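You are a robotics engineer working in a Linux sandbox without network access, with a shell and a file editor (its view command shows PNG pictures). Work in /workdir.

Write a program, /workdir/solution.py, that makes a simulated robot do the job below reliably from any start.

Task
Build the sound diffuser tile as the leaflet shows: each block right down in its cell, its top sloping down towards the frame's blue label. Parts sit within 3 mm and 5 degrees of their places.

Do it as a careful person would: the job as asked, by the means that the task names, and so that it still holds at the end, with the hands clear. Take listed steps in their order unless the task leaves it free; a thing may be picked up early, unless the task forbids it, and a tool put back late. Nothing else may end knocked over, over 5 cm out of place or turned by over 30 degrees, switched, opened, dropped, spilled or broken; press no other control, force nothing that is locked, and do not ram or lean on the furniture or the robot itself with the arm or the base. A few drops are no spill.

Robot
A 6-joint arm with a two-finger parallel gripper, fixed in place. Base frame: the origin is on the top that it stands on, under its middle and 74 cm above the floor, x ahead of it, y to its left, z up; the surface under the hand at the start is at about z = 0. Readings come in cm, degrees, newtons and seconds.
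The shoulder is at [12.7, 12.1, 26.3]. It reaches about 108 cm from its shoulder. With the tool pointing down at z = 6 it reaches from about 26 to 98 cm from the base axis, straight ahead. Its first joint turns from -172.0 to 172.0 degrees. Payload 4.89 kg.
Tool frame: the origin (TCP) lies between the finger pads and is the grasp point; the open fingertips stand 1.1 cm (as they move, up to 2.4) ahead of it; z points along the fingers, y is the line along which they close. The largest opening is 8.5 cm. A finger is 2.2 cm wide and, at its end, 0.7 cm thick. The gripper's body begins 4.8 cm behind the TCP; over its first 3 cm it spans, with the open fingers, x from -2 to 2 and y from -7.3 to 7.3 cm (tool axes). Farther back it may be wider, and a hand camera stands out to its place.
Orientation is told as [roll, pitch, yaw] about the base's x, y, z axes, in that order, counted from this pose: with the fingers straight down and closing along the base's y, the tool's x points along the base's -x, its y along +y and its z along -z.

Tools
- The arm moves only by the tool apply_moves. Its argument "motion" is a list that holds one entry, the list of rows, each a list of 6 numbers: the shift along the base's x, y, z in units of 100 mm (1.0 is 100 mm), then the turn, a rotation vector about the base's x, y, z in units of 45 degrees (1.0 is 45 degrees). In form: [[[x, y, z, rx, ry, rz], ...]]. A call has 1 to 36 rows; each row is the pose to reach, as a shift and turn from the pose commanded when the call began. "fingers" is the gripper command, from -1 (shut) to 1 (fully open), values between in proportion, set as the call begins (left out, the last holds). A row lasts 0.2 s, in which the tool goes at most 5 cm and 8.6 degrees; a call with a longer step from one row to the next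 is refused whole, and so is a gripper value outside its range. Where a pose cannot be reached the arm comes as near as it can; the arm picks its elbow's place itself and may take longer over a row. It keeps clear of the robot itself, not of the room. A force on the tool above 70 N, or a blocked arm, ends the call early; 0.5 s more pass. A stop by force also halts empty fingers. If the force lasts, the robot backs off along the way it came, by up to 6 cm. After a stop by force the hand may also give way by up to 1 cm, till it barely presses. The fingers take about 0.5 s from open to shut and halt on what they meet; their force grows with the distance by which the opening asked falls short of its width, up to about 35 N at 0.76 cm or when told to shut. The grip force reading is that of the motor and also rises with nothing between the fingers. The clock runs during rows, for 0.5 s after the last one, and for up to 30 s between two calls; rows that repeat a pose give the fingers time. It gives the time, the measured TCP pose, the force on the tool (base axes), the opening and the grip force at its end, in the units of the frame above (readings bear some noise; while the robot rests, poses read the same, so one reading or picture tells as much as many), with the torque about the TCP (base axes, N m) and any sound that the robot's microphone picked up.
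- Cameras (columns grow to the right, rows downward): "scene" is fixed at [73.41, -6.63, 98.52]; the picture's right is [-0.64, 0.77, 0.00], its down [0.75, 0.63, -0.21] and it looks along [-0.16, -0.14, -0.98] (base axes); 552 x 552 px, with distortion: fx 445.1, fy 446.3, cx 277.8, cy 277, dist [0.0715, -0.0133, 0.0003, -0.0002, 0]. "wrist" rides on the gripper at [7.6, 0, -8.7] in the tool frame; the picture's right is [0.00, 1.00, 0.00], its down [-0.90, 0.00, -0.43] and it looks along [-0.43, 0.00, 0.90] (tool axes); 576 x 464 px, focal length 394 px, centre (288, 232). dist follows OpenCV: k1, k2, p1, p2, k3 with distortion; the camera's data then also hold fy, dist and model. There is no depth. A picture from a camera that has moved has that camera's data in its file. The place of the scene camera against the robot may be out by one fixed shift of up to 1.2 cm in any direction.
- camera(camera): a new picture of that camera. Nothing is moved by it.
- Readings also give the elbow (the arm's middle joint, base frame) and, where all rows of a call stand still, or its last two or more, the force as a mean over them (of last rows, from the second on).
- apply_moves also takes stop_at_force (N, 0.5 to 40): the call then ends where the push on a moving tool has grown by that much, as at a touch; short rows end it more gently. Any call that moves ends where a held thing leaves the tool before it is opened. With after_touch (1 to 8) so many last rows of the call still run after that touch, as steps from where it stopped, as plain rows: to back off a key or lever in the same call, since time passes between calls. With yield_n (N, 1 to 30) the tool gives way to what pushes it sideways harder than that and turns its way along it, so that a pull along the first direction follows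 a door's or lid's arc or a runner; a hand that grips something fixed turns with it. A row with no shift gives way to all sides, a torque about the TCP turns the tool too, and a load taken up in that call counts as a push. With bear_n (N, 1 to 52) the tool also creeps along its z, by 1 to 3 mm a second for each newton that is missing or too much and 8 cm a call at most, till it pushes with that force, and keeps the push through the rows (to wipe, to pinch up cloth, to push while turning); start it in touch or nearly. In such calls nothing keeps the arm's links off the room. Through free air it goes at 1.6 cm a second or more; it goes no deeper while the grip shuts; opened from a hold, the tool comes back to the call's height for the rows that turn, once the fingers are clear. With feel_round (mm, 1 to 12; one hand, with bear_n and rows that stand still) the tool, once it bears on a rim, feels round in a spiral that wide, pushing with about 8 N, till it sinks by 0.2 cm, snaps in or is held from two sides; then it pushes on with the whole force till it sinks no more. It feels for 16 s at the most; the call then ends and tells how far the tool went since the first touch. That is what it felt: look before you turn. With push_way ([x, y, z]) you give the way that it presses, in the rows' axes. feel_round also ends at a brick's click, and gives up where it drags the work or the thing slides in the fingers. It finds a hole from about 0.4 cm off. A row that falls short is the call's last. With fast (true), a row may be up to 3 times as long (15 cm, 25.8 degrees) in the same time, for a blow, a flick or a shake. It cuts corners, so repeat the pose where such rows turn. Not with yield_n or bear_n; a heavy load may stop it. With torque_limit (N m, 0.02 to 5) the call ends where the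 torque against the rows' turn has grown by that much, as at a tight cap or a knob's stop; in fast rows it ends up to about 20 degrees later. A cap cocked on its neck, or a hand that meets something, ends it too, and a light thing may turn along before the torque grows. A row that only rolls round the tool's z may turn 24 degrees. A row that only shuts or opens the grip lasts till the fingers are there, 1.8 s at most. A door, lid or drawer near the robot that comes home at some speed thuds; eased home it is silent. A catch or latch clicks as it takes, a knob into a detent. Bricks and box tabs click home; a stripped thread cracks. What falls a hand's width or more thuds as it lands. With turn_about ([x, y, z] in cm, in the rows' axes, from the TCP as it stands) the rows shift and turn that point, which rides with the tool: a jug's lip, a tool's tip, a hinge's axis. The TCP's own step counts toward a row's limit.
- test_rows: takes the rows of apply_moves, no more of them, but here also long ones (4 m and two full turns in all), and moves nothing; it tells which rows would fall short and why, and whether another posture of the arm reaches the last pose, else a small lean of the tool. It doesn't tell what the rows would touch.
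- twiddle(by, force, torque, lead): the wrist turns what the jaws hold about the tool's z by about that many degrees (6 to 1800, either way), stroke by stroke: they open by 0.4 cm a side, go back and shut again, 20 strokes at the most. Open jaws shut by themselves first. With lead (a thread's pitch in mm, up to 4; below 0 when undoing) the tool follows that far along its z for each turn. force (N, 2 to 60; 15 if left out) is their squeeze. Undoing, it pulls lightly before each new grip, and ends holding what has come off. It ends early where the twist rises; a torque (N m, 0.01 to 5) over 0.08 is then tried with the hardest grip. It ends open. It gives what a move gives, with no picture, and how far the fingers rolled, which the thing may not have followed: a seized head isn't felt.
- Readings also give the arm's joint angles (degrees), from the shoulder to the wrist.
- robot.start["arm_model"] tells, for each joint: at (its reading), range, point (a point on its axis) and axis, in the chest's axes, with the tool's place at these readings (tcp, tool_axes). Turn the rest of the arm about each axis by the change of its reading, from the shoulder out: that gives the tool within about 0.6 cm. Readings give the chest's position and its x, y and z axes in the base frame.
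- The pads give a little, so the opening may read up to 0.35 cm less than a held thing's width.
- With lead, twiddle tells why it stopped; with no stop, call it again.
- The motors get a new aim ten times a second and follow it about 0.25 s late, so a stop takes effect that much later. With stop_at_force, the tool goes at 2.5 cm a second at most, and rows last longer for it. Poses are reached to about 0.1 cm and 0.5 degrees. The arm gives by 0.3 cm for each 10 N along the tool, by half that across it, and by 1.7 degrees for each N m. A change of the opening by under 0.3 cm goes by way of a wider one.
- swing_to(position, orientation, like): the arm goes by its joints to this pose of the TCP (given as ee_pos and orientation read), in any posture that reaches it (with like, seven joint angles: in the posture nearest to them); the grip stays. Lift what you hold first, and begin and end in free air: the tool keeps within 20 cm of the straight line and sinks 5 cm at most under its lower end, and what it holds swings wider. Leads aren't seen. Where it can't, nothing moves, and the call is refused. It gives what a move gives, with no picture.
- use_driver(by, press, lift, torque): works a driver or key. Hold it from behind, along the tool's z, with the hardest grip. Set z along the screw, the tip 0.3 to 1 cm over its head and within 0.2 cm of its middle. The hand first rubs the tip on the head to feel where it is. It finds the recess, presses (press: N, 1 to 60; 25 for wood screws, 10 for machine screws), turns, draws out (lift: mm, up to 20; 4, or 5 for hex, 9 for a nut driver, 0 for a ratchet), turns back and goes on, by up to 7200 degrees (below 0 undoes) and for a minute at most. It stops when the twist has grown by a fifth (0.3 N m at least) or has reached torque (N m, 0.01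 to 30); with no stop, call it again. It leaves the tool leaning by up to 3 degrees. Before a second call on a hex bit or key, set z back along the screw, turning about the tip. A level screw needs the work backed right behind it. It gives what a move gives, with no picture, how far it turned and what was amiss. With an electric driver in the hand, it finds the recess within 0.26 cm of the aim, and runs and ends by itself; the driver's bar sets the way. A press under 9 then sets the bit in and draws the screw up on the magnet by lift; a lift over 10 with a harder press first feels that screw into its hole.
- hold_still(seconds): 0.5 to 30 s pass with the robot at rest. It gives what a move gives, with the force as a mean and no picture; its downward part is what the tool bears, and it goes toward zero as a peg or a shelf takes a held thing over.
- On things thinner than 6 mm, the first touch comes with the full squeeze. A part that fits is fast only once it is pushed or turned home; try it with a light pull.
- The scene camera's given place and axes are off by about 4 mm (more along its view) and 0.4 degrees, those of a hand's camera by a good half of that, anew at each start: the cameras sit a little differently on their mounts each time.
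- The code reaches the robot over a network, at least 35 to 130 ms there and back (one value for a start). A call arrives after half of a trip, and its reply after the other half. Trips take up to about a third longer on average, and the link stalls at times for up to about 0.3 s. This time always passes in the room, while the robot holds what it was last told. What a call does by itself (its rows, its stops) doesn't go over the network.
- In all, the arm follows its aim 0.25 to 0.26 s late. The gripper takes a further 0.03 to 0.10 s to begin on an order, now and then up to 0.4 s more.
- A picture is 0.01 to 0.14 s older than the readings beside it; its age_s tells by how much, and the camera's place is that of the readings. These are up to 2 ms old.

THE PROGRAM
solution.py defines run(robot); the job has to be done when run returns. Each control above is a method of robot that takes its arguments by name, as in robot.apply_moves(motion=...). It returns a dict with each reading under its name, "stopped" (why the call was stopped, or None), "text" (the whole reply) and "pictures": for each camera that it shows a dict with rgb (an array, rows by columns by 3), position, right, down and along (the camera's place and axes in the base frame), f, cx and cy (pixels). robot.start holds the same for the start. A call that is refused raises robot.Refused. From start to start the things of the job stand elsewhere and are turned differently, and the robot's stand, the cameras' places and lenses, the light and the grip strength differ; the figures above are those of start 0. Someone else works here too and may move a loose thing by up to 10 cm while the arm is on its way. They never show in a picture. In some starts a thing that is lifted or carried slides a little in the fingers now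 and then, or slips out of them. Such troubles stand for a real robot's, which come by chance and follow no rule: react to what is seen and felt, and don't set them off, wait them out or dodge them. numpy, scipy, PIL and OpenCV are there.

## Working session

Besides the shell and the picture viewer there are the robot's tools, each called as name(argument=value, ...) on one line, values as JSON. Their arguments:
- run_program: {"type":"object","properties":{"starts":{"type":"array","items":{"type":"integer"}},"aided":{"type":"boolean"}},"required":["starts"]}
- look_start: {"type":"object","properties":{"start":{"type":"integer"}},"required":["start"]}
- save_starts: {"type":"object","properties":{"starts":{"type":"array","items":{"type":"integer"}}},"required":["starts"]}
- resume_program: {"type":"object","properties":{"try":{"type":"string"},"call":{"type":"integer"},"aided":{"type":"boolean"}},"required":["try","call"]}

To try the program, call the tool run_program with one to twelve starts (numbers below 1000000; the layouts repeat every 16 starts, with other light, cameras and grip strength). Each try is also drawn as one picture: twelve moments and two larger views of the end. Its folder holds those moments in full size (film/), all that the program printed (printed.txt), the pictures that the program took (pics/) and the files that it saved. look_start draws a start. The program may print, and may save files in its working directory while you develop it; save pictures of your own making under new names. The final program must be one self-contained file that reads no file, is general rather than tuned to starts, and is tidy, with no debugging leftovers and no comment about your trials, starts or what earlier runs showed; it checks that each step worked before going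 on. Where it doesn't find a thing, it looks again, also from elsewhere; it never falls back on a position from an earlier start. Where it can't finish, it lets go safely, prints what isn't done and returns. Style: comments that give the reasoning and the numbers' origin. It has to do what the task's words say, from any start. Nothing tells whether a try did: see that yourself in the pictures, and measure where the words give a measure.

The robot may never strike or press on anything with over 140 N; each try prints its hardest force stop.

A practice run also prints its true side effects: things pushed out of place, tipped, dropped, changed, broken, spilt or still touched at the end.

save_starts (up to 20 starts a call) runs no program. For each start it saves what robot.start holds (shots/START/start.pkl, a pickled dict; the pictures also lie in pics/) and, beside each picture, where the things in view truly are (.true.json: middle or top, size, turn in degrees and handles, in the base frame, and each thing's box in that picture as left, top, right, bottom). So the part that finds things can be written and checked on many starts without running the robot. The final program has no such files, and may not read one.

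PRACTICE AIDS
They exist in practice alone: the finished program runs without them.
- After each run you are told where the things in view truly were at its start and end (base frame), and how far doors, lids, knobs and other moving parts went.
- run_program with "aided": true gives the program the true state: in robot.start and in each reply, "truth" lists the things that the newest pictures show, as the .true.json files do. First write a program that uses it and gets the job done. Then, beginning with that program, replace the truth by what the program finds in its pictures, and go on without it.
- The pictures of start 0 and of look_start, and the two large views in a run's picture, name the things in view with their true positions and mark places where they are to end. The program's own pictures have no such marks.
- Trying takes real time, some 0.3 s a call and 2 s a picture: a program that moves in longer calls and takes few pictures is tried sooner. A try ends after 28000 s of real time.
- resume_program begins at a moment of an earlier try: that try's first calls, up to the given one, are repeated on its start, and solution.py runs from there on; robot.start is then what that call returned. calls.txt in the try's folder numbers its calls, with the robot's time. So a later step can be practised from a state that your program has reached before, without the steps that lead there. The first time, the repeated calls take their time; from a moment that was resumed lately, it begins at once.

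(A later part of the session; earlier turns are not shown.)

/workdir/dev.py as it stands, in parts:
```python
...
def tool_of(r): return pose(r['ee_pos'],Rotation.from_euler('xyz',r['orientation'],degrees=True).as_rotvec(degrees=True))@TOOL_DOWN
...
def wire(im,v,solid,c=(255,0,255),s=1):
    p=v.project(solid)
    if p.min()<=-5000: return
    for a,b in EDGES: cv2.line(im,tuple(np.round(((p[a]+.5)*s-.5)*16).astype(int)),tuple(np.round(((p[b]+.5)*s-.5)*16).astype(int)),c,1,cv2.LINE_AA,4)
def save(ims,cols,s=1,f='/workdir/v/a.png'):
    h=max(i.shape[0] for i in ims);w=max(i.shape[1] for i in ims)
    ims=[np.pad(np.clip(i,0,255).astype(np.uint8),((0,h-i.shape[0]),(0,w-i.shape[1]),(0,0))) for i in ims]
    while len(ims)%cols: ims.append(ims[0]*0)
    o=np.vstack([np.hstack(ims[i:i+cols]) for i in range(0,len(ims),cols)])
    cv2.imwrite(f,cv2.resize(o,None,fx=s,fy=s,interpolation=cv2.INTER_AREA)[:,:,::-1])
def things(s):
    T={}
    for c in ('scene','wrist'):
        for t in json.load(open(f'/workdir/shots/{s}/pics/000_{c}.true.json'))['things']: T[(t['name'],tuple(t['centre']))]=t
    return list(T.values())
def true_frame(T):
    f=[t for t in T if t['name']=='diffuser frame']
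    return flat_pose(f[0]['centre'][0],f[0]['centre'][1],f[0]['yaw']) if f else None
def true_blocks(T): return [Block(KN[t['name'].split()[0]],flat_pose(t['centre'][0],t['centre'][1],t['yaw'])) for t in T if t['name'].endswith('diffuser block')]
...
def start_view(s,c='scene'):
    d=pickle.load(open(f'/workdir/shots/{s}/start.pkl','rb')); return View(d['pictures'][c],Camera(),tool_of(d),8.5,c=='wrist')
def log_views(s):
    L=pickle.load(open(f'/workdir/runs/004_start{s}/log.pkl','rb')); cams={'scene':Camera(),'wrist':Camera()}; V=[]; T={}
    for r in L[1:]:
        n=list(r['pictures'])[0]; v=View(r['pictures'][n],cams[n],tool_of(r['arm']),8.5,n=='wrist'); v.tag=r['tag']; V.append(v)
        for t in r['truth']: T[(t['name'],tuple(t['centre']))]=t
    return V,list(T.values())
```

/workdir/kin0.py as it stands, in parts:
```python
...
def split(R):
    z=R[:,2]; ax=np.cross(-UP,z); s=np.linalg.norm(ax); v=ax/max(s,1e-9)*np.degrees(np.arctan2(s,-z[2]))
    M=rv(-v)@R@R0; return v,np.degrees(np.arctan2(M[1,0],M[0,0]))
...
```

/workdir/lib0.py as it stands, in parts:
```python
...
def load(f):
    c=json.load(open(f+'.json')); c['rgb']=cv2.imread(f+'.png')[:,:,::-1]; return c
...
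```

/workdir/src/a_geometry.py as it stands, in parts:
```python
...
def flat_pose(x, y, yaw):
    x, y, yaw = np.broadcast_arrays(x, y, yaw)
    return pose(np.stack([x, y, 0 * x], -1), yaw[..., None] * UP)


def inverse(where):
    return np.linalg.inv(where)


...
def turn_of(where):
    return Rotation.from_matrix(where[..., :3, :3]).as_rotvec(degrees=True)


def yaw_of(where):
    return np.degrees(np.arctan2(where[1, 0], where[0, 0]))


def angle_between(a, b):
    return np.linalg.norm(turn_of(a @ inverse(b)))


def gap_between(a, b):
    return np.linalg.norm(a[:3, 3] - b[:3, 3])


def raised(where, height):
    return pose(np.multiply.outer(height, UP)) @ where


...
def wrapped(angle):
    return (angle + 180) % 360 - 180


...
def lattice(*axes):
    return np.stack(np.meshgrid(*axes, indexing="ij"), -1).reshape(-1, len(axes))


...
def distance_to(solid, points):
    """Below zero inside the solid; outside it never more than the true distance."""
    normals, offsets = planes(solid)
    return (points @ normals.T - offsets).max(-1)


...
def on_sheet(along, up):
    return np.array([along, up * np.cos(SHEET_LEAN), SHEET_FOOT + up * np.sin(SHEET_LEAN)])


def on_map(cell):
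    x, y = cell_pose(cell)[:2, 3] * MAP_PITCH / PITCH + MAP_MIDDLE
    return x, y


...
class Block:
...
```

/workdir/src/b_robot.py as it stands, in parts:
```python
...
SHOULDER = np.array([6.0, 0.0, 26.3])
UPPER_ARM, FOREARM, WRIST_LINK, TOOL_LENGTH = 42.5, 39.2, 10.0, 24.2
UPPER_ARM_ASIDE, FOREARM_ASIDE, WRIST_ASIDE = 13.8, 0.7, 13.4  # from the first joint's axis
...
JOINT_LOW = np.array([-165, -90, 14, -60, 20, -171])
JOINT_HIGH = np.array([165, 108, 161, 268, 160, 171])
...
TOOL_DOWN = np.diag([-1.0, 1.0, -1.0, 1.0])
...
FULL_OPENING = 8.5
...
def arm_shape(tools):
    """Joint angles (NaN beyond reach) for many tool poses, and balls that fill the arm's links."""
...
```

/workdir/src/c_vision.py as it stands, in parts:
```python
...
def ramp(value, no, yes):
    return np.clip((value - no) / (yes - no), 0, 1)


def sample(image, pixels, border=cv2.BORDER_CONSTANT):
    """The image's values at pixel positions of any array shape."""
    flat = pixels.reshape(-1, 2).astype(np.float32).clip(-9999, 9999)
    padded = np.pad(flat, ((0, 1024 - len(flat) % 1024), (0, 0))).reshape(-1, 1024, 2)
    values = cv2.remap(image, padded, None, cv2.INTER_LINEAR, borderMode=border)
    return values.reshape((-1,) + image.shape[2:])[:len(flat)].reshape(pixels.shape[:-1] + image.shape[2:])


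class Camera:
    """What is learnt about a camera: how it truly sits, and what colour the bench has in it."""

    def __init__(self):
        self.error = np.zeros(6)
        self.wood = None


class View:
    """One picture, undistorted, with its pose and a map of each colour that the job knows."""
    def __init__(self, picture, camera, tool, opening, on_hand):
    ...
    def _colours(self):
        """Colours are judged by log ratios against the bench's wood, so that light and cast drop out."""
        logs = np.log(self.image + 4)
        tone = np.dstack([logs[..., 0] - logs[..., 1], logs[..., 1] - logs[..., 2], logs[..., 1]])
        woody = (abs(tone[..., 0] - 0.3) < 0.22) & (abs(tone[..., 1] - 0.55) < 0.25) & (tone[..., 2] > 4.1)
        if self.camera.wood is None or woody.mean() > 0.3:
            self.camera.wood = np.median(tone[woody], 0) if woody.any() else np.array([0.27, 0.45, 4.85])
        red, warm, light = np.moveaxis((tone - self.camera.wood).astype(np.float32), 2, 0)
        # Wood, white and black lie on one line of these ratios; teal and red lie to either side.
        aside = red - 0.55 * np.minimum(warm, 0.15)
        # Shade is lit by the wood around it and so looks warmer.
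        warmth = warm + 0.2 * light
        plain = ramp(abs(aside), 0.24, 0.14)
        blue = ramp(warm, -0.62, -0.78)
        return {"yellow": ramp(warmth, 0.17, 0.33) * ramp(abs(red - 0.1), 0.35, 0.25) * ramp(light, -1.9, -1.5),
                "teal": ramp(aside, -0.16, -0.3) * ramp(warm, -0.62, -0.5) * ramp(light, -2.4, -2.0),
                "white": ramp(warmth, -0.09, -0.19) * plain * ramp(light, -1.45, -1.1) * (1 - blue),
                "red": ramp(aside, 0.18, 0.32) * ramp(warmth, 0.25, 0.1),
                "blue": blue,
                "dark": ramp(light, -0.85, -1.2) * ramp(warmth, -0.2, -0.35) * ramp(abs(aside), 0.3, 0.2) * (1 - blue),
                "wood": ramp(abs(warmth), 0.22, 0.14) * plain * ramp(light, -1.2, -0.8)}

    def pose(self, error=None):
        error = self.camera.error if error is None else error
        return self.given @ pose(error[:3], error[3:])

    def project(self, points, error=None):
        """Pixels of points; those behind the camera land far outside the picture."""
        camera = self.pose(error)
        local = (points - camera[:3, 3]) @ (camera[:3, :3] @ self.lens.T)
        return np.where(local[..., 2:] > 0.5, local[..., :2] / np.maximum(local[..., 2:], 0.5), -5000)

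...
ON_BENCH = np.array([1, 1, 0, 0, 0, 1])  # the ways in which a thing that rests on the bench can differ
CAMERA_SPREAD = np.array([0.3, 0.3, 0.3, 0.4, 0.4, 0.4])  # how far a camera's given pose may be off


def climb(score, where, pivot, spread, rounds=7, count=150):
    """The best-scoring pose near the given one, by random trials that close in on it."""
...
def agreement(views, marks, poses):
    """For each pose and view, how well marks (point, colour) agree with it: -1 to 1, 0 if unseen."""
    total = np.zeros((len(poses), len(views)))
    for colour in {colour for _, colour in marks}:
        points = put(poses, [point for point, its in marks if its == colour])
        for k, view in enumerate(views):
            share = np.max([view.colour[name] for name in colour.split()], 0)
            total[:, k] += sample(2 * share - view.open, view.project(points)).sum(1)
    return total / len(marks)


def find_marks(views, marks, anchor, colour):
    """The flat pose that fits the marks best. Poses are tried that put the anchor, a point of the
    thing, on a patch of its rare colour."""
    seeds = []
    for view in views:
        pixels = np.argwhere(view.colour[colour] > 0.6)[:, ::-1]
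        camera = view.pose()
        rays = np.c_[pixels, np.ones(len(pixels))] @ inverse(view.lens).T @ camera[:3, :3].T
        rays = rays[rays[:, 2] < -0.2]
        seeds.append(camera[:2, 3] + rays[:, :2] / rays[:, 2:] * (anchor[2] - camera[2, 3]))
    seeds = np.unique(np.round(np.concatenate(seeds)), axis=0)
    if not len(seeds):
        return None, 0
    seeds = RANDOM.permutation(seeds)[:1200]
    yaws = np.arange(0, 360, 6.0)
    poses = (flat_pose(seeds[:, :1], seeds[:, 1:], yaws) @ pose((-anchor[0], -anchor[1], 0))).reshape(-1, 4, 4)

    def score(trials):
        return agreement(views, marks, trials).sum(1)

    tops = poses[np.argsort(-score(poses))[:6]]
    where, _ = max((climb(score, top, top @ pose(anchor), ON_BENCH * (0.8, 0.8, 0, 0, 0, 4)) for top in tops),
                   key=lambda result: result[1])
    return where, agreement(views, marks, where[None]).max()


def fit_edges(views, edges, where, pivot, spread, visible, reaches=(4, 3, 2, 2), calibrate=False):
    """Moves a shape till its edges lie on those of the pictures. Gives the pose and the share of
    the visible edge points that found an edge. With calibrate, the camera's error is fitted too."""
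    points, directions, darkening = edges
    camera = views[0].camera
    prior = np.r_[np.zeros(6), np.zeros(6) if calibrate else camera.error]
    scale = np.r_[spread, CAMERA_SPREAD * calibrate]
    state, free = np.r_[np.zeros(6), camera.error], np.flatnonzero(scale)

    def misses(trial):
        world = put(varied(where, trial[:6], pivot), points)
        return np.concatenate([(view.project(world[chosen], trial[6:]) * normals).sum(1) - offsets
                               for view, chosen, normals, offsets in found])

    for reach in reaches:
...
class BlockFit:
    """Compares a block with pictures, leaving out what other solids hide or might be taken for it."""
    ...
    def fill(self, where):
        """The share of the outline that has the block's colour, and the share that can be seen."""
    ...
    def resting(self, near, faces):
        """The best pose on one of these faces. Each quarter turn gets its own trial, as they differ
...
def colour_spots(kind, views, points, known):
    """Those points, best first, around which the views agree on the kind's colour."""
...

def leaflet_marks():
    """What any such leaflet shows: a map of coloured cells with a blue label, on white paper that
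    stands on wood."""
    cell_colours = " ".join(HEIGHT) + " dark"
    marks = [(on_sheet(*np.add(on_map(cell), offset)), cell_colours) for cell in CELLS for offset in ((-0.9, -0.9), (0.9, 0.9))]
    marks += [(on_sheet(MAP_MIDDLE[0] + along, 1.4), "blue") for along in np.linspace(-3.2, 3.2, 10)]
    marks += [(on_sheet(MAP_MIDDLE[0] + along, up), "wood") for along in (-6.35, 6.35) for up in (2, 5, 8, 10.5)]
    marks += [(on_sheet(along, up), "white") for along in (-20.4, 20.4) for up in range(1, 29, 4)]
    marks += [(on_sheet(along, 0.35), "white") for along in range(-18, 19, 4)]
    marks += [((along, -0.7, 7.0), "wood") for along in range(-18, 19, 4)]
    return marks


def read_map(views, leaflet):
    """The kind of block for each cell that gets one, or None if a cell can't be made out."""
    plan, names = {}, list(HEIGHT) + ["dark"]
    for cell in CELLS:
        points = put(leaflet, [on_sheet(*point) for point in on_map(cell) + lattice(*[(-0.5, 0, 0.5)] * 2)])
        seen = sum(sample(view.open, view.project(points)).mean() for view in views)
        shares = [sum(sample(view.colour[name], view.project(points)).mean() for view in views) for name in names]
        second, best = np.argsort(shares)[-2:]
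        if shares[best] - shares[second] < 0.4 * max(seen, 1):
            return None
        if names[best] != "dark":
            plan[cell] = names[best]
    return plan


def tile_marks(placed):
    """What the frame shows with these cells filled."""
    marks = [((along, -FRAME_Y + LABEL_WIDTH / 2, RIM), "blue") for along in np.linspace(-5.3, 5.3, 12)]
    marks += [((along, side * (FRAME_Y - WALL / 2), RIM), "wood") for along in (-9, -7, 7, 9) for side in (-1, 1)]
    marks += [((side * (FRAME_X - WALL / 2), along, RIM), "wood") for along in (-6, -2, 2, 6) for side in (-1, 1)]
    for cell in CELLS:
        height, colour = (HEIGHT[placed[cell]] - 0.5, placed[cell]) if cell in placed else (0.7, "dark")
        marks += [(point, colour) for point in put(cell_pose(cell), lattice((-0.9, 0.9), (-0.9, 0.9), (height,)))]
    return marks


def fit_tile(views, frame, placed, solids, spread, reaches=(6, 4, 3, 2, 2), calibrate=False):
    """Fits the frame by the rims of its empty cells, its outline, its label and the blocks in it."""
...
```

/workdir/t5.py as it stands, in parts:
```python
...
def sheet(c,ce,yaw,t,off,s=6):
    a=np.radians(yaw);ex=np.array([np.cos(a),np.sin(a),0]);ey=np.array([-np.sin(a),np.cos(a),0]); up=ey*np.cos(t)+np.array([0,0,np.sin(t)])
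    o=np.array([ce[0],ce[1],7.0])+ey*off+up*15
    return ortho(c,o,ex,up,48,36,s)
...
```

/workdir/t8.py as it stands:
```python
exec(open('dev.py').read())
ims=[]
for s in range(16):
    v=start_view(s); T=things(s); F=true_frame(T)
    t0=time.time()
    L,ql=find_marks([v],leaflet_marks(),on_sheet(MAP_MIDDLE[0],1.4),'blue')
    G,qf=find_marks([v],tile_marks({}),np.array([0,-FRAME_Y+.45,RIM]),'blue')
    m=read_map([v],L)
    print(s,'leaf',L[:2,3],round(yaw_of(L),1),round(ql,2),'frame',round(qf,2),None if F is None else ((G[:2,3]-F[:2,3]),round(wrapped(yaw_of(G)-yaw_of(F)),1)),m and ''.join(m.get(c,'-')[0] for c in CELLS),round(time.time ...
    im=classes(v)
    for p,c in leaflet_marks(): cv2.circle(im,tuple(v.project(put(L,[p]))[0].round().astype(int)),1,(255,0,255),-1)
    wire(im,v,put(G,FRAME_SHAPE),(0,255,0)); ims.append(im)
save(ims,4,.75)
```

```bash
cd /workdir; python3 - <<'E'
p='src/c_vision.py'; s=open(p).read()
s=s.replace('''                "blue": blue,
''','''                "blue": blue,
                "paper": ramp(warm, -0.23, -0.28) * plain * ramp(light, -0.7, -0.4) * (1 - blue),
''')
s=s.replace('''    def pose(self, error=None):''','''    def share(self, colours):
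        """The map of pixels that have any of these colours, or with "not" in front, none of them."""
        first, *names = ["", *colours.split()][colours.startswith("not "):]
        share = np.max([self.colour[name] for name in names], 0)
        return self.open - share if first else share

    def pose(self, error=None):''')
s=s.replace('''            share = np.max([view.colour[name] for name in colour.split()], 0)
            total[:, k] += sample(2 * share - view.open, view.project(points)).sum(1)''','''            total[:, k] += sample(2 * view.share(colour) - view.open, view.project(points)).sum(1)''')
s=s.replace("pixels = np.argwhere(view.colour[colour] > 0.6)[:, ::-1]","pixels = np.argwhere(view.share(colour) > 0.6)[:, ::-1]")
a=s.index('def leaflet_marks'); b=s.index('def tile_marks')
s=s[:a]+'''def leaflet_marks():
    """What any such leaflet shows: a map of coloured cells in a brown border, on a sheet of white
    paper that stands on wood. Places are told along and up the sheet."""
    def ring(x, y):
        return [point for side in (-1, 1) for point in [*lattice([side * x], np.linspace(-y, y, 5)),
                                                        *lattice(np.linspace(-x, x, 6), [side * y])]]

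    marks = [(on_map(cell) + offset, "yellow teal red dark") for cell in CELLS for offset in lattice(*[(-0.7, 0.7)] * 2)]
    marks += [(MAP_MIDDLE + point, "not paper") for point in ring(6.3, 4.7)]
    marks += [(MAP_MIDDLE + point, "paper") for point in ring(7.6, 5.75)]
    marks += [((0, 15) + point, "paper") for point in ring(20.3, 14.4)]
    marks += [((0, 15) + point, "not paper") for point in ring(21.8, 15.8)]
    return [(on_sheet(*point), colour) for point, colour in marks]


def read_map(views, leaflet):
    """The kind of block for each cell that gets one, or None if a cell can't be made out."""
    plan = {}
    for cell in CELLS:
        points = put(leaflet, [on_sheet(*point) for point in on_map(cell) + lattice(*[(-0.4, 0, 0.4)] * 2)])
        shares = {name: sum(sample(view.colour[name], view.project(points)).mean() for view in views)
                  for name in [*HEIGHT, "dark"]}
        shares["white"] -= shares["dark"]  # printed black is no darker than a white block's shaded side
        second, best = sorted(shares, key=shares.get)[-2:]
        seen = sum(sample(view.open, view.project(points)).mean() for view in views)
        if shares[best] - shares[second] < 0.4 * max(seen, 1):
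            return None
        if best != "dark":
            plan[cell] = best
    return plan


'''+s[b:]
open(p,'w').write(s)
E
sed -i "s/on_sheet(MAP_MIDDLE\[0\],1.4),'blue')/on_sheet(*MAP_MIDDLE),'yellow teal red')/; s/im=classes(v)/im=np.clip(v.image*.6+v.colour['paper'][...,None]*100,0,255).astype(np.uint8)/" t8.py; python3 t8.py
```

```text
0 leaf [ 62.58 -47.19] -178.9 0.78 frame 1.0 (array([0.01, 0.86]), np.float64(-0.2)) wyrt-rtwtyw- 0.4
1 leaf [ 57.66 -47.01] -178.1 0.74 frame 1.0 (array([-0.02,  1.22]), np.float64(0.7)) wyrt-rtwtyw- 0.4
2 leaf [ 58.71 -47.01] -178.6 0.72 frame 1.0 (array([0.75, 0.4 ]), np.float64(-0.2)) wyrt-rtwtyw- 0.3
3 leaf [-11.14 -72.89] -10.0 0.37 frame 1.0 (array([-0.69, -0.28]), np.float64(-0.2)) None 0.3
4 leaf [ 47.04 -39.73] -87.4 0.82 frame 0.32 (array([-0.92,  2.13]), np.float64(-0.1)) wyrt-rtwtyw- 0.3
5 leaf [ 57.26 -47.79] -179.2 0.79 frame 0.68 (array([-0.67, -0.01]), np.float64(0.2)) wyrt-rtwtyw- 0.4
6 leaf [ 69.17 -46.56] 179.4 0.76 frame 1.0 (array([0.33, 0.89]), np.float64(-0.4)) wyrt-rtwtyw- 0.3
7 leaf [ 68.88 -47.4 ] 179.4 0.69 frame 1.0 (array([0.82, 0.08]), np.float64(0.5)) None 0.3
8 leaf [ 46.82 -47.94] -177.8 0.76 frame 0.59 (array([-0.11, -0.64]), np.float64(-2.8)) wyrt-rtwtyw- 0.3
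9 leaf [ 57.34 -49.82] -179.8 0.67 frame 1.0 (array([-0.16, -1.48]), np.float64(-0.6)) wyrt-rtwtyw- 0.4
10 leaf [ 58.45 -48.59] 178.6 0.82 frame 1.0 (array([-0.52, -0.71]), np.float64(0.2)) wyrt-rtwtyw- 0.3
11 leaf [ 59.12 -47.85] -179.7 0.74 frame 1.0 (array([1.02, 0.  ]), np.float64(-0.1)) wyrt-rtwtyw- 0.4
12 leaf [ 53.12 -47.88] 179.9 0.65 frame 1.0 (array([0.17, 0.1 ]), np.float64(-0.1)) None 0.3
13 leaf [ 57.93 -48.64] -179.3 0.7 frame 0.99 (array([-0.21,  0.12]), np.float64(-0.9)) wyrt-rtwtyw- 0.6
14 leaf [42.84 63.47] -91.1 0.78 frame 1.0 (array([-0.  ,  0.54]), np.float64(0.2)) wyrt-rtwtyw- 0.3
15 leaf [ 63.99 -48.53] -179.1 0.77 frame 1.0 (array([ 0.63, -0.33]), np.float64(1.1)) wyrt-rtwtyw- 0.3
```

View /workdir/v/a.png

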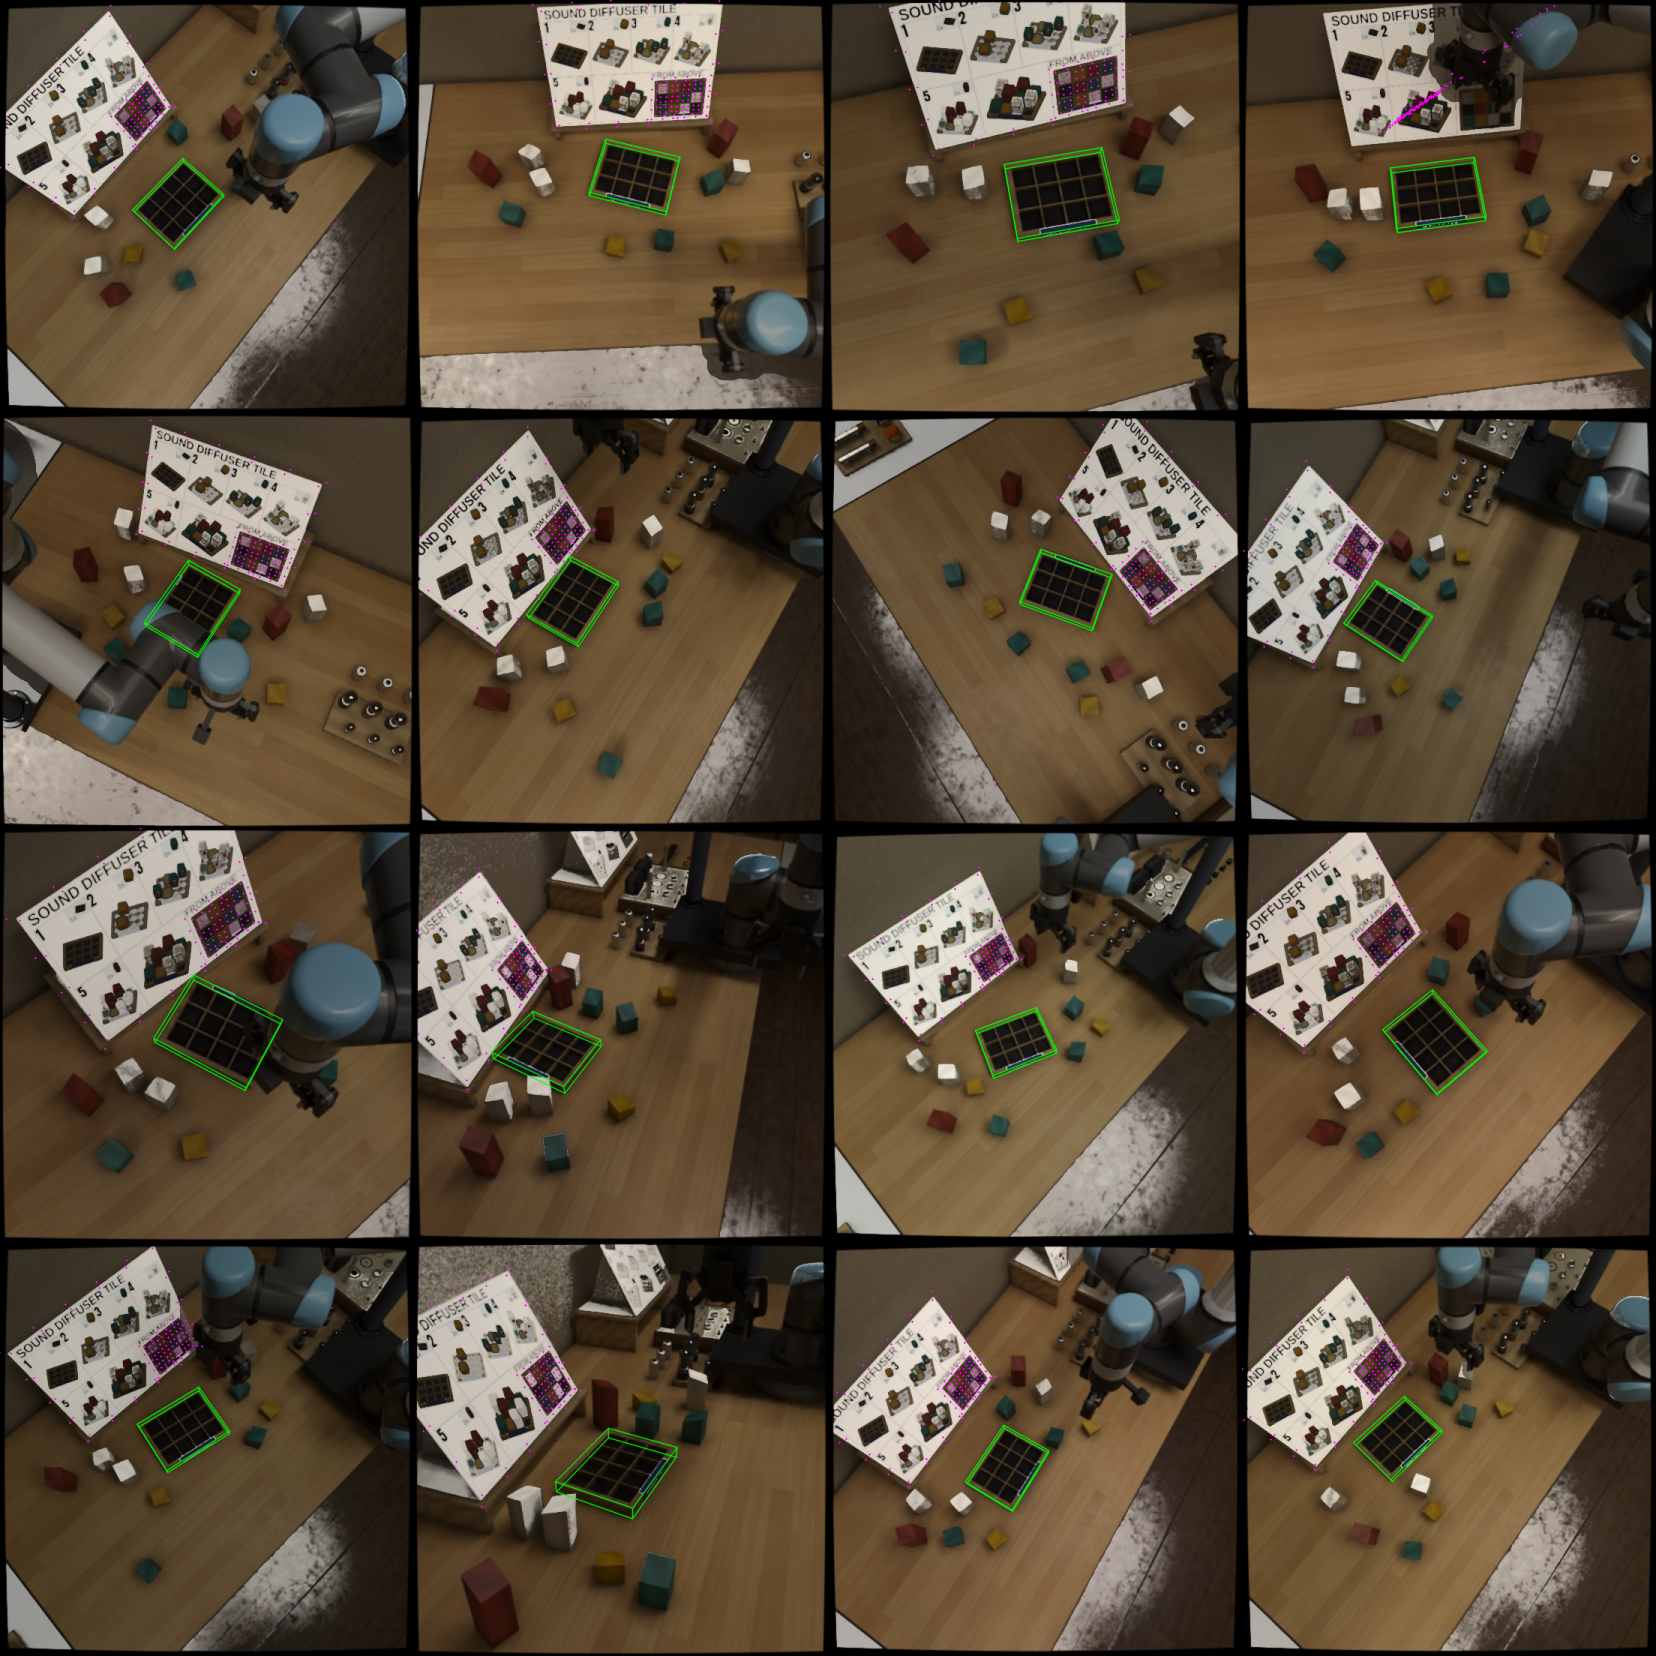

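```bash
cd /workdir; python3 - <<'E'
p='src/c_vision.py'; s=open(p).read()
s=s.replace('''    def __init__(self):
        self.error = np.zeros(6)
        self.wood = None
''','''    def __init__(self, shift):
        self.spread = np.array([shift] * 3 + [0.4] * 3)  # how far its given pose may be off
        self.error = np.zeros(6)
        self.wood = None
''')
s=s.replace('''CAMERA_SPREAD = np.array([0.3, 0.3, 0.3, 0.4, 0.4, 0.4])  # how far a camera's given pose may be off
''','')
s=s.replace("CAMERA_SPREAD * calibrate","camera.spread * calibrate")
open(p,'w').write(s)
p='dev.py'; s=open(p).read()
s=s.replace("'scene':Camera(),'wrist':Camera()","'scene':Camera(.9),'wrist':Camera(.3)").replace("Camera(),tool_of","Camera(.9),tool_of")
open(p,'w').write(s)
E
cat > t10.py <<'E'
exec(open('dev.py').read())
ims=[]
for s in (0,3,4,6,9,13):
    V,T=log_views(s); F=true_frame(T); B=true_blocks(T)
    print(s,[(v.tag[0],int(v.on_hand)) for v in V])
    t0=time.time()
    sc=[v for v in V if not v.on_hand]; fr=[v for v in V if v.tag=='frame' and v.on_hand]; sv=[v for v in V if v.tag=='survey' and v.on_hand]
    L,ql=find_marks(sc,leaflet_marks(),on_sheet(*MAP_MIDDLE),'yellow teal red')
    G0,q0=find_marks(sc,tile_marks({}),np.array([0,-FRAME_Y+.45,RIM]),'blue')
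    G,q=climb(lambda P:agreement(fr,tile_marks({}),P).sum(1),G0,G0,ON_BENCH*(1,1,0,0,0,3))
    furniture=[put(L,RISER_SHAPE),put(L,SHEET_SHAPE)]
    G,sup=fit_tile(fr,G,{},furniture,ON_BENCH*(1,1,0,0,0,3),(10,6,4,3,2,2),True)
    print(' frame',round(ql,2),round(q0,2),round(sup,2),(G[:2,3]-F[:2,3]),round(wrapped(yaw_of(G)-yaw_of(F)),2),fr[0].camera.error)
    c=sc[0].camera; c.error[:3]=sc[0].given[:3,:3].T@(G[:3,3]-G0[:3,3])
    _,sup=fit_tile(sc[-1:],G,{},furniture,np.zeros(6),(3,2,2),True); print(' scene',round(sup,2),c.error)
    views=sv+sc[-1:]
    L,ql=climb(lambda P:agreement(views,leaflet_marks(),P).sum(1),L,L,ON_BENCH*(.7,.7,0,0,0,1.5))
    m=read_map(views,L); print(' leaf',L[:2,3],yaw_of(L),ql,m and ''.join(m.get(c,'-')[0] for c in CELLS),[(t['centre'],t['yaw']) for t in T if t['name']=='leaflet'][:1],time.time()-t0)
    furniture=[put(L,RISER_SHAPE),put(L,SHEET_SHAPE),put(G,FRAME_SHAPE)]
    area=put(L,lattice(np.arange(-60,60.),np.arange(-55,15.),[0]))
    found=[]
    for kind in ('red','teal','yellow','white'):
        pts=area+UP*HEIGHT[kind]/2
        pts=pts[np.all([distance_to(f,pts)>1.5 for f in furniture+[PLATE]],0)]
        for spot in colour_spots(kind,views,pts,furniture[:2]+[b.solid for b in found]):
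            fit=BlockFit(kind,views,spot,furniture+[b.solid for b in found],furniture[:2]+[b.solid for b in found if b.kind==kind])
            W,q=fit.resting(spot,[0])
            b=min(B,key=lambda b:gap_between(b.pose,W))
            print('  ',kind,round(q,2),np.round(fit.fill(W),2),b.kind,round(gap_between(b.pose,W),2),round(wrapped(yaw_of(W)-yaw_of(b.pose)),1))
            if q>.6: found.append(Block(kind,W))
    print(time.time()-t0)
    for v in views[:4]:
        im=np.clip(v.image*1.3,0,255).astype(np.uint8)
        for b in found: wire(im,v,b.solid,(0,255,0))
        ims.append(im)
save(ims,6,.55)
E
python3 t10.py
```

```text
0 [('s', 1), ('s', 0), ('s', 1), ('s', 0), ('s', 1), ('s', 0), ('f', 1), ('f', 1), ('f', 1), ('f', 1), ('f', 1), ('b', 1), ('b', 1), ('b', 1), ('b', 1), ('b', 1), ('b', 1), ('b', 1), ('b', 1)]
 frame 0.78 1.0 0.89 [0.04 0.03] -0.68 [-0.05  0.11 -0.36  0.01 -0.05  0.26]
 scene 0.76 [-0.3  -0.04  0.05  0.14 -0.2   0.1 ]
 leaf [ 62.75 -47.94] -178.99342463733183 0.832950563991771 None [([63.2, -57.2, 20.3], -179.0)] 1.231572151184082
   red 0.84 [0.94 1.  ] red 0.18 0.5
   red 0.9 [0.92 1.  ] red 0.13 0.3
   red 0.33 [0.   0.01] red 0.23 94.1
   red 0.0 [0.   0.03] red 0.03 5.5
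   teal 0.86 [0.89 1.  ] teal 0.12 0.2
   teal 0.77 [0.87 1.  ] teal 0.1 0.2
   teal 0.81 [0.89 0.69] teal 0.17 -0.3
   yellow 0.85 [0.93 1.  ] yellow 0.17 0.5
   yellow 0.92 [0.96 1.  ] yellow 0.1 0.1
   white 0.86 [0.96 1.  ] white 0.15 0.3
   white 0.88 [0.99 0.68] white 0.16 0.7
   white 0.5 [0.9  0.53] red 33.23 -18.5
   white 0.02 [0.03 0.04] white 0.2 -3.2
   white 0.86 [0.84 1.  ] white 0.05 -0.7
   white 0.22 [0.25 1.  ] teal 14.66 68.4
4.276640892028809
3 [('s', 1), ('s', 0), ('s', 1), ('s', 0), ('s', 1), ('s', 0), ('f', 1), ('f', 1), ('f', 1), ('f', 1), ('f', 1), ('b', 1), ('b', 1), ('b', 1), ('b', 1), ('b', 1), ('b', 1), ('b', 1), ('b', 1)]
 frame 0.41 1.0 0.87 [ 0.   -0.01] -0.15 [-0.05 -0.3  -0.46 -0.23 -0.39 -0.09]
 scene 0.83 [-0.25  0.45  0.22 -0.12 -0.01 -0.25]
 leaf [-13.8  -26.04] 26.043015538101667 0.402926248662612 {} [([-2.2, -71.5, 20.3], 135.0)] 1.4180238246917725
   red 0.87 [0.93 1.  ] red 0.17 -0.3
   red 0.17 [0.  0.1] red 0.6 -178.2
   red 0.3 [0.27 0.77] red 24.69 42.6
   red 0.17 [0.03 1.  ] red 24.12 -66.9
   red 0.23 [0.45 0.47] red 31.76 -71.3
   teal 0.87 [0.89 1.  ] teal 0.06 0.1
   teal 0.85 [0.87 1.  ] teal 0.06 -0.1
   teal 0.44 [0.44 0.58] red 23.54 -65.2
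   teal 0.32 [0.19 1.  ] red 23.15 -134.7
   yellow 0.84 [0.92 1.  ] yellow 0.05 0.8
   yellow 0.88 [0.91 1.  ] yellow 0.07 -0.5
   yellow 0.31 [0.36 1.  ] red 25.75 -153.3
   yellow 0.23 [0.23 1.  ] red 20.53 -117.6
   white 0.88 [0.98 1.  ] white 0.15 0.6
   white 0.53 [0.8 1. ] white 23.24 71.6
   white 0.5 [0.75 1.  ] white 21.86 129.9
   white 0.62 [0.95 0.8 ] red 31.91 173.3
   white 0.51 [0.74 1.  ] red 13.65 -22.9
   white 0.56 [0.97 0.68] yellow 23.89 -84.7
5.484041213989258
4 [('s', 1), ('s', 0), ('s', 1), ('s', 0), ('s', 1), ('s', 0), ('f', 1), ('f', 1), ('f', 1), ('f', 1), ('f', 1), ('b', 1), ('b', 1), ('b', 1), ('b', 1), ('b', 1), ('b', 1), ('b', 1), ('b', 1)]
 frame 0.82 1.0 0.86 [0.11 0.  ] 0.52 [ 0.24  0.25  0.07  0.2   0.14 -0.11]
 scene 0.0 [ 2.3  -0.32  0.12  0.    0.    0.  ]
 leaf [ 48.27 -41.57] -87.57744124559838 0.8475886548266691 None [([57.6, -41.2, 20.3], -87.0)] 1.1723017692565918
   red 0.86 [0.91 1.  ] red 0.22 0.1
   red 0.09 [0.   0.12] red 1.29 169.4
   red 0.13 [0.   0.19] red 1.05 65.6
   red 0.91 [0.95 1.  ] red 0.15 0.3
   teal 0.79 [0.84 1.  ] teal 0.08 0.1
   teal 0.82 [0.86 1.  ] teal 0.1 0.0
   teal 0.84 [0.86 1.  ] teal 0.19 -0.6
   yellow 0.81 [0.92 1.  ] yellow 0.25 -0.7
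   yellow 0.86 [0.95 1.  ] yellow 0.11 -0.0
   white 0.8 [0.99 0.98] white 0.14 -89.6
   white 0.87 [0.99 1.  ] white 0.16 -1.0
   white 0.29 [0.31 0.04] white 0.5 17.6
   white 0.42 [0.41 1.  ] yellow 21.81 77.3
   white 0.83 [0.9 1. ] white 0.19 179.9
   white 0.25 [0.23 1.  ] white 23.4 -115.9
4.553146123886108
6 [('s', 1), ('s', 0), ('s', 1), ('s', 0), ('s', 1), ('s', 0), ('f', 1), ('f', 1), ('f', 1), ('f', 1), ('f', 1), ('b', 1), ('b', 1), ('b', 1), ('b', 1), ('b', 1), ('b', 1), ('b', 1), ('b', 1)]
 frame 0.76 1.0 0.86 [0.04 0.05] -0.36 [ 0.09  0.07 -0.45 -0.17 -0.06  0.28]
 scene 0.0 [ 1.16 -0.15  0.03  0.    0.    0.  ]
 leaf [ 68.21 -47.28] -179.4858540357269 0.8035652006373686 None [([68.6, -56.8, 20.3], -180.0)] 1.0609650611877441
   red 0.86 [0.93 1.  ] red 0.16 0.5
   red 0.19 [0.   0.13] red 0.46 91.2
   red 0.77 [0.84 1.  ] red 0.23 89.3
   red 0.0 [0. 0.] red 0.23 87.7
   teal 0.81 [0.82 1.  ] teal 0.12 -0.9
   teal 0.76 [0.79 1.  ] teal 0.04 1.5
   teal 0.69 [0.86 1.  ] teal 0.16 -92.0
   yellow 0.8 [0.91 1.  ] yellow 0.05 0.1
   yellow 0.73 [0.91 1.  ] yellow 0.17 88.9
   white 0.8 [0.97 1.  ] white 0.14 -0.6
   white 0.88 [0.99 0.83] white 0.25 -1.3
   white 0.9 [0.97 0.81] white 0.2 1.4
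   white 0.0 [0. 0.] white 0.35 -3.5
   white 0.37 [0.52 1.  ] white 21.91 117.4
   white 0.0 [0. 0.] white 0.1 5.5
4.177238464355469
9 [('s', 1), ('s', 0), ('s', 1), ('s', 0), ('s', 1), ('s', 0), ('f', 1), ('f', 1), ('f', 1), ('f', 1), ('f', 1), ('b', 1), ('b', 1), ('b', 1), ('b', 1), ('b', 1), ('b', 1)]
 frame 0.72 1.0 0.89 [-0.07 -0.02] -0.07 [ 0.31  0.28 -0.48  0.11 -0.22  0.12]
 scene 0.76 [ 0.66  0.08 -0.12 -0.04  0.32 -0.55]
 leaf [ 58.   -47.84] -178.94387334718468 0.7611448098631466 None [([58.4, -57.4, 20.3], -179.0)] 1.562615156173706
   red 0.94 [0.94 1.  ] red 0.07 0.3
   red 0.86 [0.9  0.45] red 0.15 -0.2
   red 0.21 [0.   0.22] red 1.34 -125.4
   red 0.04 [0.   0.18] red 1.33 136.8
   teal 0.89 [0.86 1.  ] teal 0.1 -0.3
   teal 0.87 [0.83 1.  ] teal 0.04 -0.1
   teal 0.86 [0.86 1.  ] teal 0.07 -0.2
   teal 0.27 [0.   0.08] teal 0.1 -92.7
   yellow 0.82 [0.89 1.  ] yellow 0.08 0.8
   yellow 0.94 [0.92 1.  ] yellow 0.05 -0.2
   white 0.87 [0.99 0.93] white 0.14 0.8
   white 0.92 [0.99 1.  ] white 0.07 -0.5
   white 0.88 [0.94 0.95] white 0.15 0.1
   white 0.43 [0.47 1.  ] yellow 25.23 90.4
   white 0.41 [0.56 1.  ] yellow 32.94 79.6
   white 0.02 [0.03 0.01] white 0.28 1.5
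4.940941095352173
13 [('s', 1), ('s', 0), ('s', 1), ('s', 0), ('s', 1), ('s', 0), ('f', 1), ('f', 1), ('f', 1), ('f', 1), ('f', 1), ('b', 1), ('b', 1), ('b', 1), ('b', 1), ('b', 1), ('b', 1)]
 frame 0.72 0.97 0.86 [ 0.03 -0.02] 0.41 [-0.09 -0.11 -0.01 -0.48 -0.1  -0.29]
 scene 0.81 [ 0.18 -0.04 -0.67  0.06 -0.13 -0.24]
 leaf [ 58.12 -48.77] -179.60076056846663 1.1080483829273897 wyrt-rtwtyw- [([58.4, -58.3, 20.3], -179.0)] 1.6329026222229004
   red 0.86 [0.91 1.  ] red 0.04 -0.4
   red 0.9 [0.93 1.  ] red 0.03 0.3
   red 0.18 [0.   0.04] red 0.06 96.8
   red 0.38 [0.   0.12] red 0.5 -179.7
   red 0.31 [0.   0.24] red 0.81 -11.2
   red 0.04 [0.   0.66] yellow 15.03 -150.6
   teal 0.87 [0.88 1.  ] teal 0.05 0.2
   teal 0.86 [0.88 1.  ] teal 0.02 0.4
   teal 0.85 [0.89 1.  ] teal 0.06 0.3
   teal 0.0 [0.   0.02] teal 0.09 2.0
   teal 0.21 [0.   0.09] teal 0.13 -168.5
   yellow 0.89 [0.94 1.  ] yellow 0.03 0.7
   yellow 0.88 [0.92 1.  ] yellow 0.07 0.1
   white 0.9 [0.99 1.  ] white 0.08 0.4
   white 0.92 [0.98 0.82] white 0.02 0.3
   white 0.87 [0.9 1. ] white 0.03 0.7
   white 0.39 [0.57 0.96] white 22.67 100.7
   white 0.38 [0.47 1.  ] white 15.32 179.5
   white 0.01 [0.01 0.05] white 0.35 -18.9
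5.669153690338135
```

```bash
cd /workdir; cat >> src/b_robot.py <<'E'


def tools_at(joints):
    """The tool's poses at rows of joint angles."""
    swing, lean, bend, wrist, side, roll = np.radians(joints).T[..., None]
    ahead = np.hstack([np.cos(swing), np.sin(swing), 0 * swing])
    left = np.cross(UP, ahead)

    def tipped(angle):
        return ahead * np.sin(angle) + UP * np.cos(angle)

    link = tipped(lean + bend - wrist + np.pi / 2)
    z = np.cross(left, link) * np.sin(side) + left * np.cos(side)
    x = np.cross(link, z) * np.sin(roll) - link * np.cos(roll)
    tools = pose(SHOULDER + UPPER_ARM * tipped(lean) + FOREARM * tipped(lean + bend) + WRIST_LINK * link
                 + WRIST_ASIDE * left + TOOL_LENGTH * z)
    tools[:, :3, :3] = np.stack([x, np.cross(z, x), z], -1)
    return tools


def reachable(tools):
    joints = arm_shape(tools)[0]
    return ((joints > JOINT_LOW) & (joints < JOINT_HIGH)).all(1)


def straight(start, end, step=3.0):
    """Poses along the straight way, without its start; a row may go 5 cm and 8.6 degrees."""
    count = int(max(gap_between(start, end) / step, angle_between(start, end) / 8)) + 1
    shares = np.linspace(0, 1, count + 1)[1:, None]
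    path = pose(turn=shares * turn_of(end @ inverse(start))) @ start
    path[:, :3, 3] = start[:3, 3] + shares * (end - start)[:3, 3]
    return path


def by_joints(start, end):
    """The way on which all joints turn evenly. It never winds one past its limit."""
    first, last = arm_shape(np.array([start, end]))[0]
    fine = tools_at(np.linspace(first, last, 400))
    rows = np.maximum(np.linalg.norm(np.diff(fine[:, :3, 3], axis=0), axis=1) / 3.5,
                      np.linalg.norm(turn_of(fine[1:] @ inverse(fine[:-1])), axis=1) / 7.5).cumsum()
    return fine[1 + np.searchsorted(rows, np.linspace(0, rows[-1], int(rows[-1]) + 2)[1:]).clip(0, 398)]
E
cat > src/d_arm.py <<'E'


# ---------------------------------------------------------------------------------------------
# Driving the robot.

class Arm:
    def __init__(self, robot):
        self.robot = robot
        self.cameras = {"scene": Camera(0.9), "wrist": Camera(0.3)}
        self._note(robot.start)
        self.aim = self.tool  # rows count from the pose last commanded, not from the one reached

    def _note(self, reply):
        turn = Rotation.from_euler("xyz", reply["orientation"], degrees=True).as_rotvec(degrees=True)
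        self.tool = pose(reply["ee_pos"], turn) @ TOOL_DOWN
        self.opening = reply["gripper_width"]
        self.force = np.array(reply.get("mean force", reply["contact_force"]))
        self.reply = reply

    def follow(self, path, **options):
        """Runs the tool through these poses. False if it was stopped on the way."""
        path = np.array(path)
        # Twenty rows turn by under 180 degrees, so their rotation vectors stay unambiguous.
        for part in np.array_split(path, (len(path) + 19) // 20):
            rows = np.hstack([(part - self.aim)[:, :3, 3] / 10, turn_of(part @ inverse(self.aim)) / 45])
            reply = self.robot.apply_moves(motion=[rows.tolist()], **options)
            self._note(reply)
            self.aim = part[-1]
            if reply["stopped"] or gap_between(self.tool, self.aim) > 1.0:
                self.aim = self.tool
                return False
        return True

    def go(self, goal, step=3.0, **options):
        """Straight to the goal. It is repeated, as the arm takes some tenths of a second to settle."""
        return self.follow([*straight(self.aim, goal, step), goal], **options)

    def grip(self, opening):
        self.follow([self.aim] * 2, fingers=float(np.clip(2 * opening / FULL_OPENING - 1, -1, 1)))

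    def look(self, name="wrist"):
        picture = self.robot.camera(camera=name)["pictures"][name]
        return View(picture, self.cameras[name], self.tool, self.opening, name == "wrist")
E
cat > mk.sh <<'E'
#!/bin/bash
# usage: mk.sh [extra files]  -> solution.py
cd /workdir; cat src/[a-y]_*.py "$@" > solution.py
E
chmod +x mk.sh
cat > t11.py <<'E'
exec(open('dev.py').read())
J=RANDOM.uniform(JOINT_LOW,JOINT_HIGH,(2000,6)); T=tools_at(J); J2=arm_shape(T)[0]
d=abs(wrapped(J2-J)).max(1); print((d<1e-3).mean(), np.isnan(d).mean())
d=pickle.load(open('shots/0/start.pkl','rb')); t=tool_of(d)
print(tools_at(np.delete(d['joint angles'],2)[None])[0]-t)
p=by_joints(t,flat_pose(30,-60,100)@raised(TOOL_DOWN,20)); print(len(p),p[:,:3,3],[round(angle_between(a,b),1) for a,b in zip(p,p[1:])])
print(things(2))
E
python3 t11.py | cut -c1-2500
```

```text
0.748 0.0695
[[ 0.   -0.    0.   -0.02]
 [ 0.    0.    0.   -0.  ]
 [-0.    0.    0.    0.  ]
 [ 0.    0.    0.    0.  ]]
35 [[ 53.81 -12.73  33.19]
 [ 53.9  -14.16  32.93]
 [ 53.95 -15.74  32.64]
 [ 53.95 -17.19  32.37]
 [ 53.9  -18.65  32.09]
 [ 53.8  -20.25  31.77]
 [ 53.66 -21.73  31.48]
 [ 53.46 -23.34  31.15]
 [ 53.22 -24.82  30.84]
 [ 52.94 -26.3   30.53]
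 [ 52.58 -27.92  30.17]
 [ 52.21 -29.39  29.84]
 [ 51.74 -31.    29.47]
 [ 51.26 -32.47  29.13]
 [ 50.74 -33.93  28.78]
 [ 50.12 -35.51  28.39]
 [ 49.5  -36.95  28.02]
 [ 48.77 -38.51  27.61]
 [ 48.06 -39.92  27.23]
 [ 47.3  -41.32  26.84]
 [ 46.42 -42.82  26.41]
 [ 45.56 -44.19  26.01]
 [ 44.58 -45.65  25.57]
 [ 43.63 -46.97  25.15]
 [ 42.64 -48.26  24.73]
 [ 41.51 -49.65  24.27]
 [ 40.43 -50.89  23.83]
 [ 39.21 -52.22  23.35]
 [ 38.04 -53.4   22.9 ]
 [ 36.73 -54.66  22.41]
 [ 35.48 -55.78  21.95]
 [ 34.2  -56.86  21.48]
 [ 32.75 -58.01  20.96]
 [ 31.39 -59.02  20.49]
 [ 30.   -60.    20.  ]] [np.float64(7.2), np.float64(7.8), np.float64(7.2), np.float64(7.2), np.float64(7.8), np.float64(7.2), np.float64(7.8), np.float64(7.2), np.float64(7.2), np.float64(7.8), np.float64(7.2), np.float64(7.8), np.float64(7.2), np.float64(7.2), np.float64(7.8), np.float64(7.2), np.float64(7.8), np.float64(7.2), np.float64(7.2), np.float64(7.8), np.float64(7.2), np.float64(7.8), np.float64(7.2), np.float64(7.2), np.float64(7.8), np.float64(7.2), np.float64(7.8), np.float64(7.2), np.float64(7.8), np.float64(7.2), np.float64(7.2), np.float64(7.8), np.float64(7.2), np.float64(7.2)]
[{'name': 'diffuser frame', 'centre': [55.5, -33.4, 1.3], 'size': [21.6, 16.7, 2.6], 'yaw': 176.0, 'tilt': 0, 'foot_top_z': [0.0, 2.6]}, {'name': 'short diffuser block', 'centre': [70.4, -11.3, 2.3], 'size': [4.5, 4.5, 4.6], 'yaw': -84.0, 'tilt': 0, 'foot_top_z': [0.0, 4.6]}, {'name': 'short diffuser block', 'centre': [43.1, -10.9, 2.3], 'size': [4.5, 4.5, 4.6], 'yaw': -173.0, 'tilt': 0, 'foot_top_z': [0.0, 4.6], 'box': [0, 76, 94, 147]}, {'name': 'medium diffuser block', 'centre': [49.2, -19.6, 3.5], 'size': [4.5, 4.5, 7.0], 'yaw': 1.0, 'tilt': 0, 'foot_top_z': [0.0, 7.1], 'box': [0, 155, 14, 204]}, {'name': 'medium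 diffuser block', 'centre': [80.6, -5.7, 3.5], 'size': [4.5, 4.5, 7.0], 'yaw': -102.0, 'tilt': 0, 'foot_top_z': [0.0, 7.1], 'box': [139, 396, 193, 464]}, {'name': 'medium diffuser block', 'centre': [36.6, -31.2, 3.5], 'size': [4.5, 4.5, 7.0], 'yaw': 63.0, 'tilt': 0, 'foot_top_z': [0.0, 7.1]}, {'name': 'tall diffuser block', 'centre': [72.9, -39.0, 4.8], 'size': [4.5, 4.5, 9.6], 'yaw': 82.0, 'tilt': 0, 'foot_top_z': [0.0, 9.6]}, {'name': 'tall diffuser block', 'centre': [27.0, -41.5, 4.8], 'size': [4.5, 4.5, 9.6], 'yaw': -61.0, 'tilt': 0, 'foot_top_z': [0.0, 9.6]}, {'name': 'tall diffuser block', 'centre': [83.7, -42.5, 4.8], 'size': [4.5, 4.5, 9.6], 'yaw': -10.0, 'tilt': 0, 'foot_top_z': [0.0, 9.6]}, {'name': 'tallest diffuser block', 'centre': [36.9, -40.1, 6.0], 'size': [4.5, 4.5, 12.0], 'yaw': -36.0, 'tilt': 0, 'foot_top_z': [0.0, 12.1]}, {'name': 'tallest diffuser block', 'centre': [88.3, -29.4, 6.0], 'size': [4.5, 4.5, 12.0], 'yaw': -64.0, 'tilt': 0, 'foot_top_z': [0.0, 12.1]}]
```

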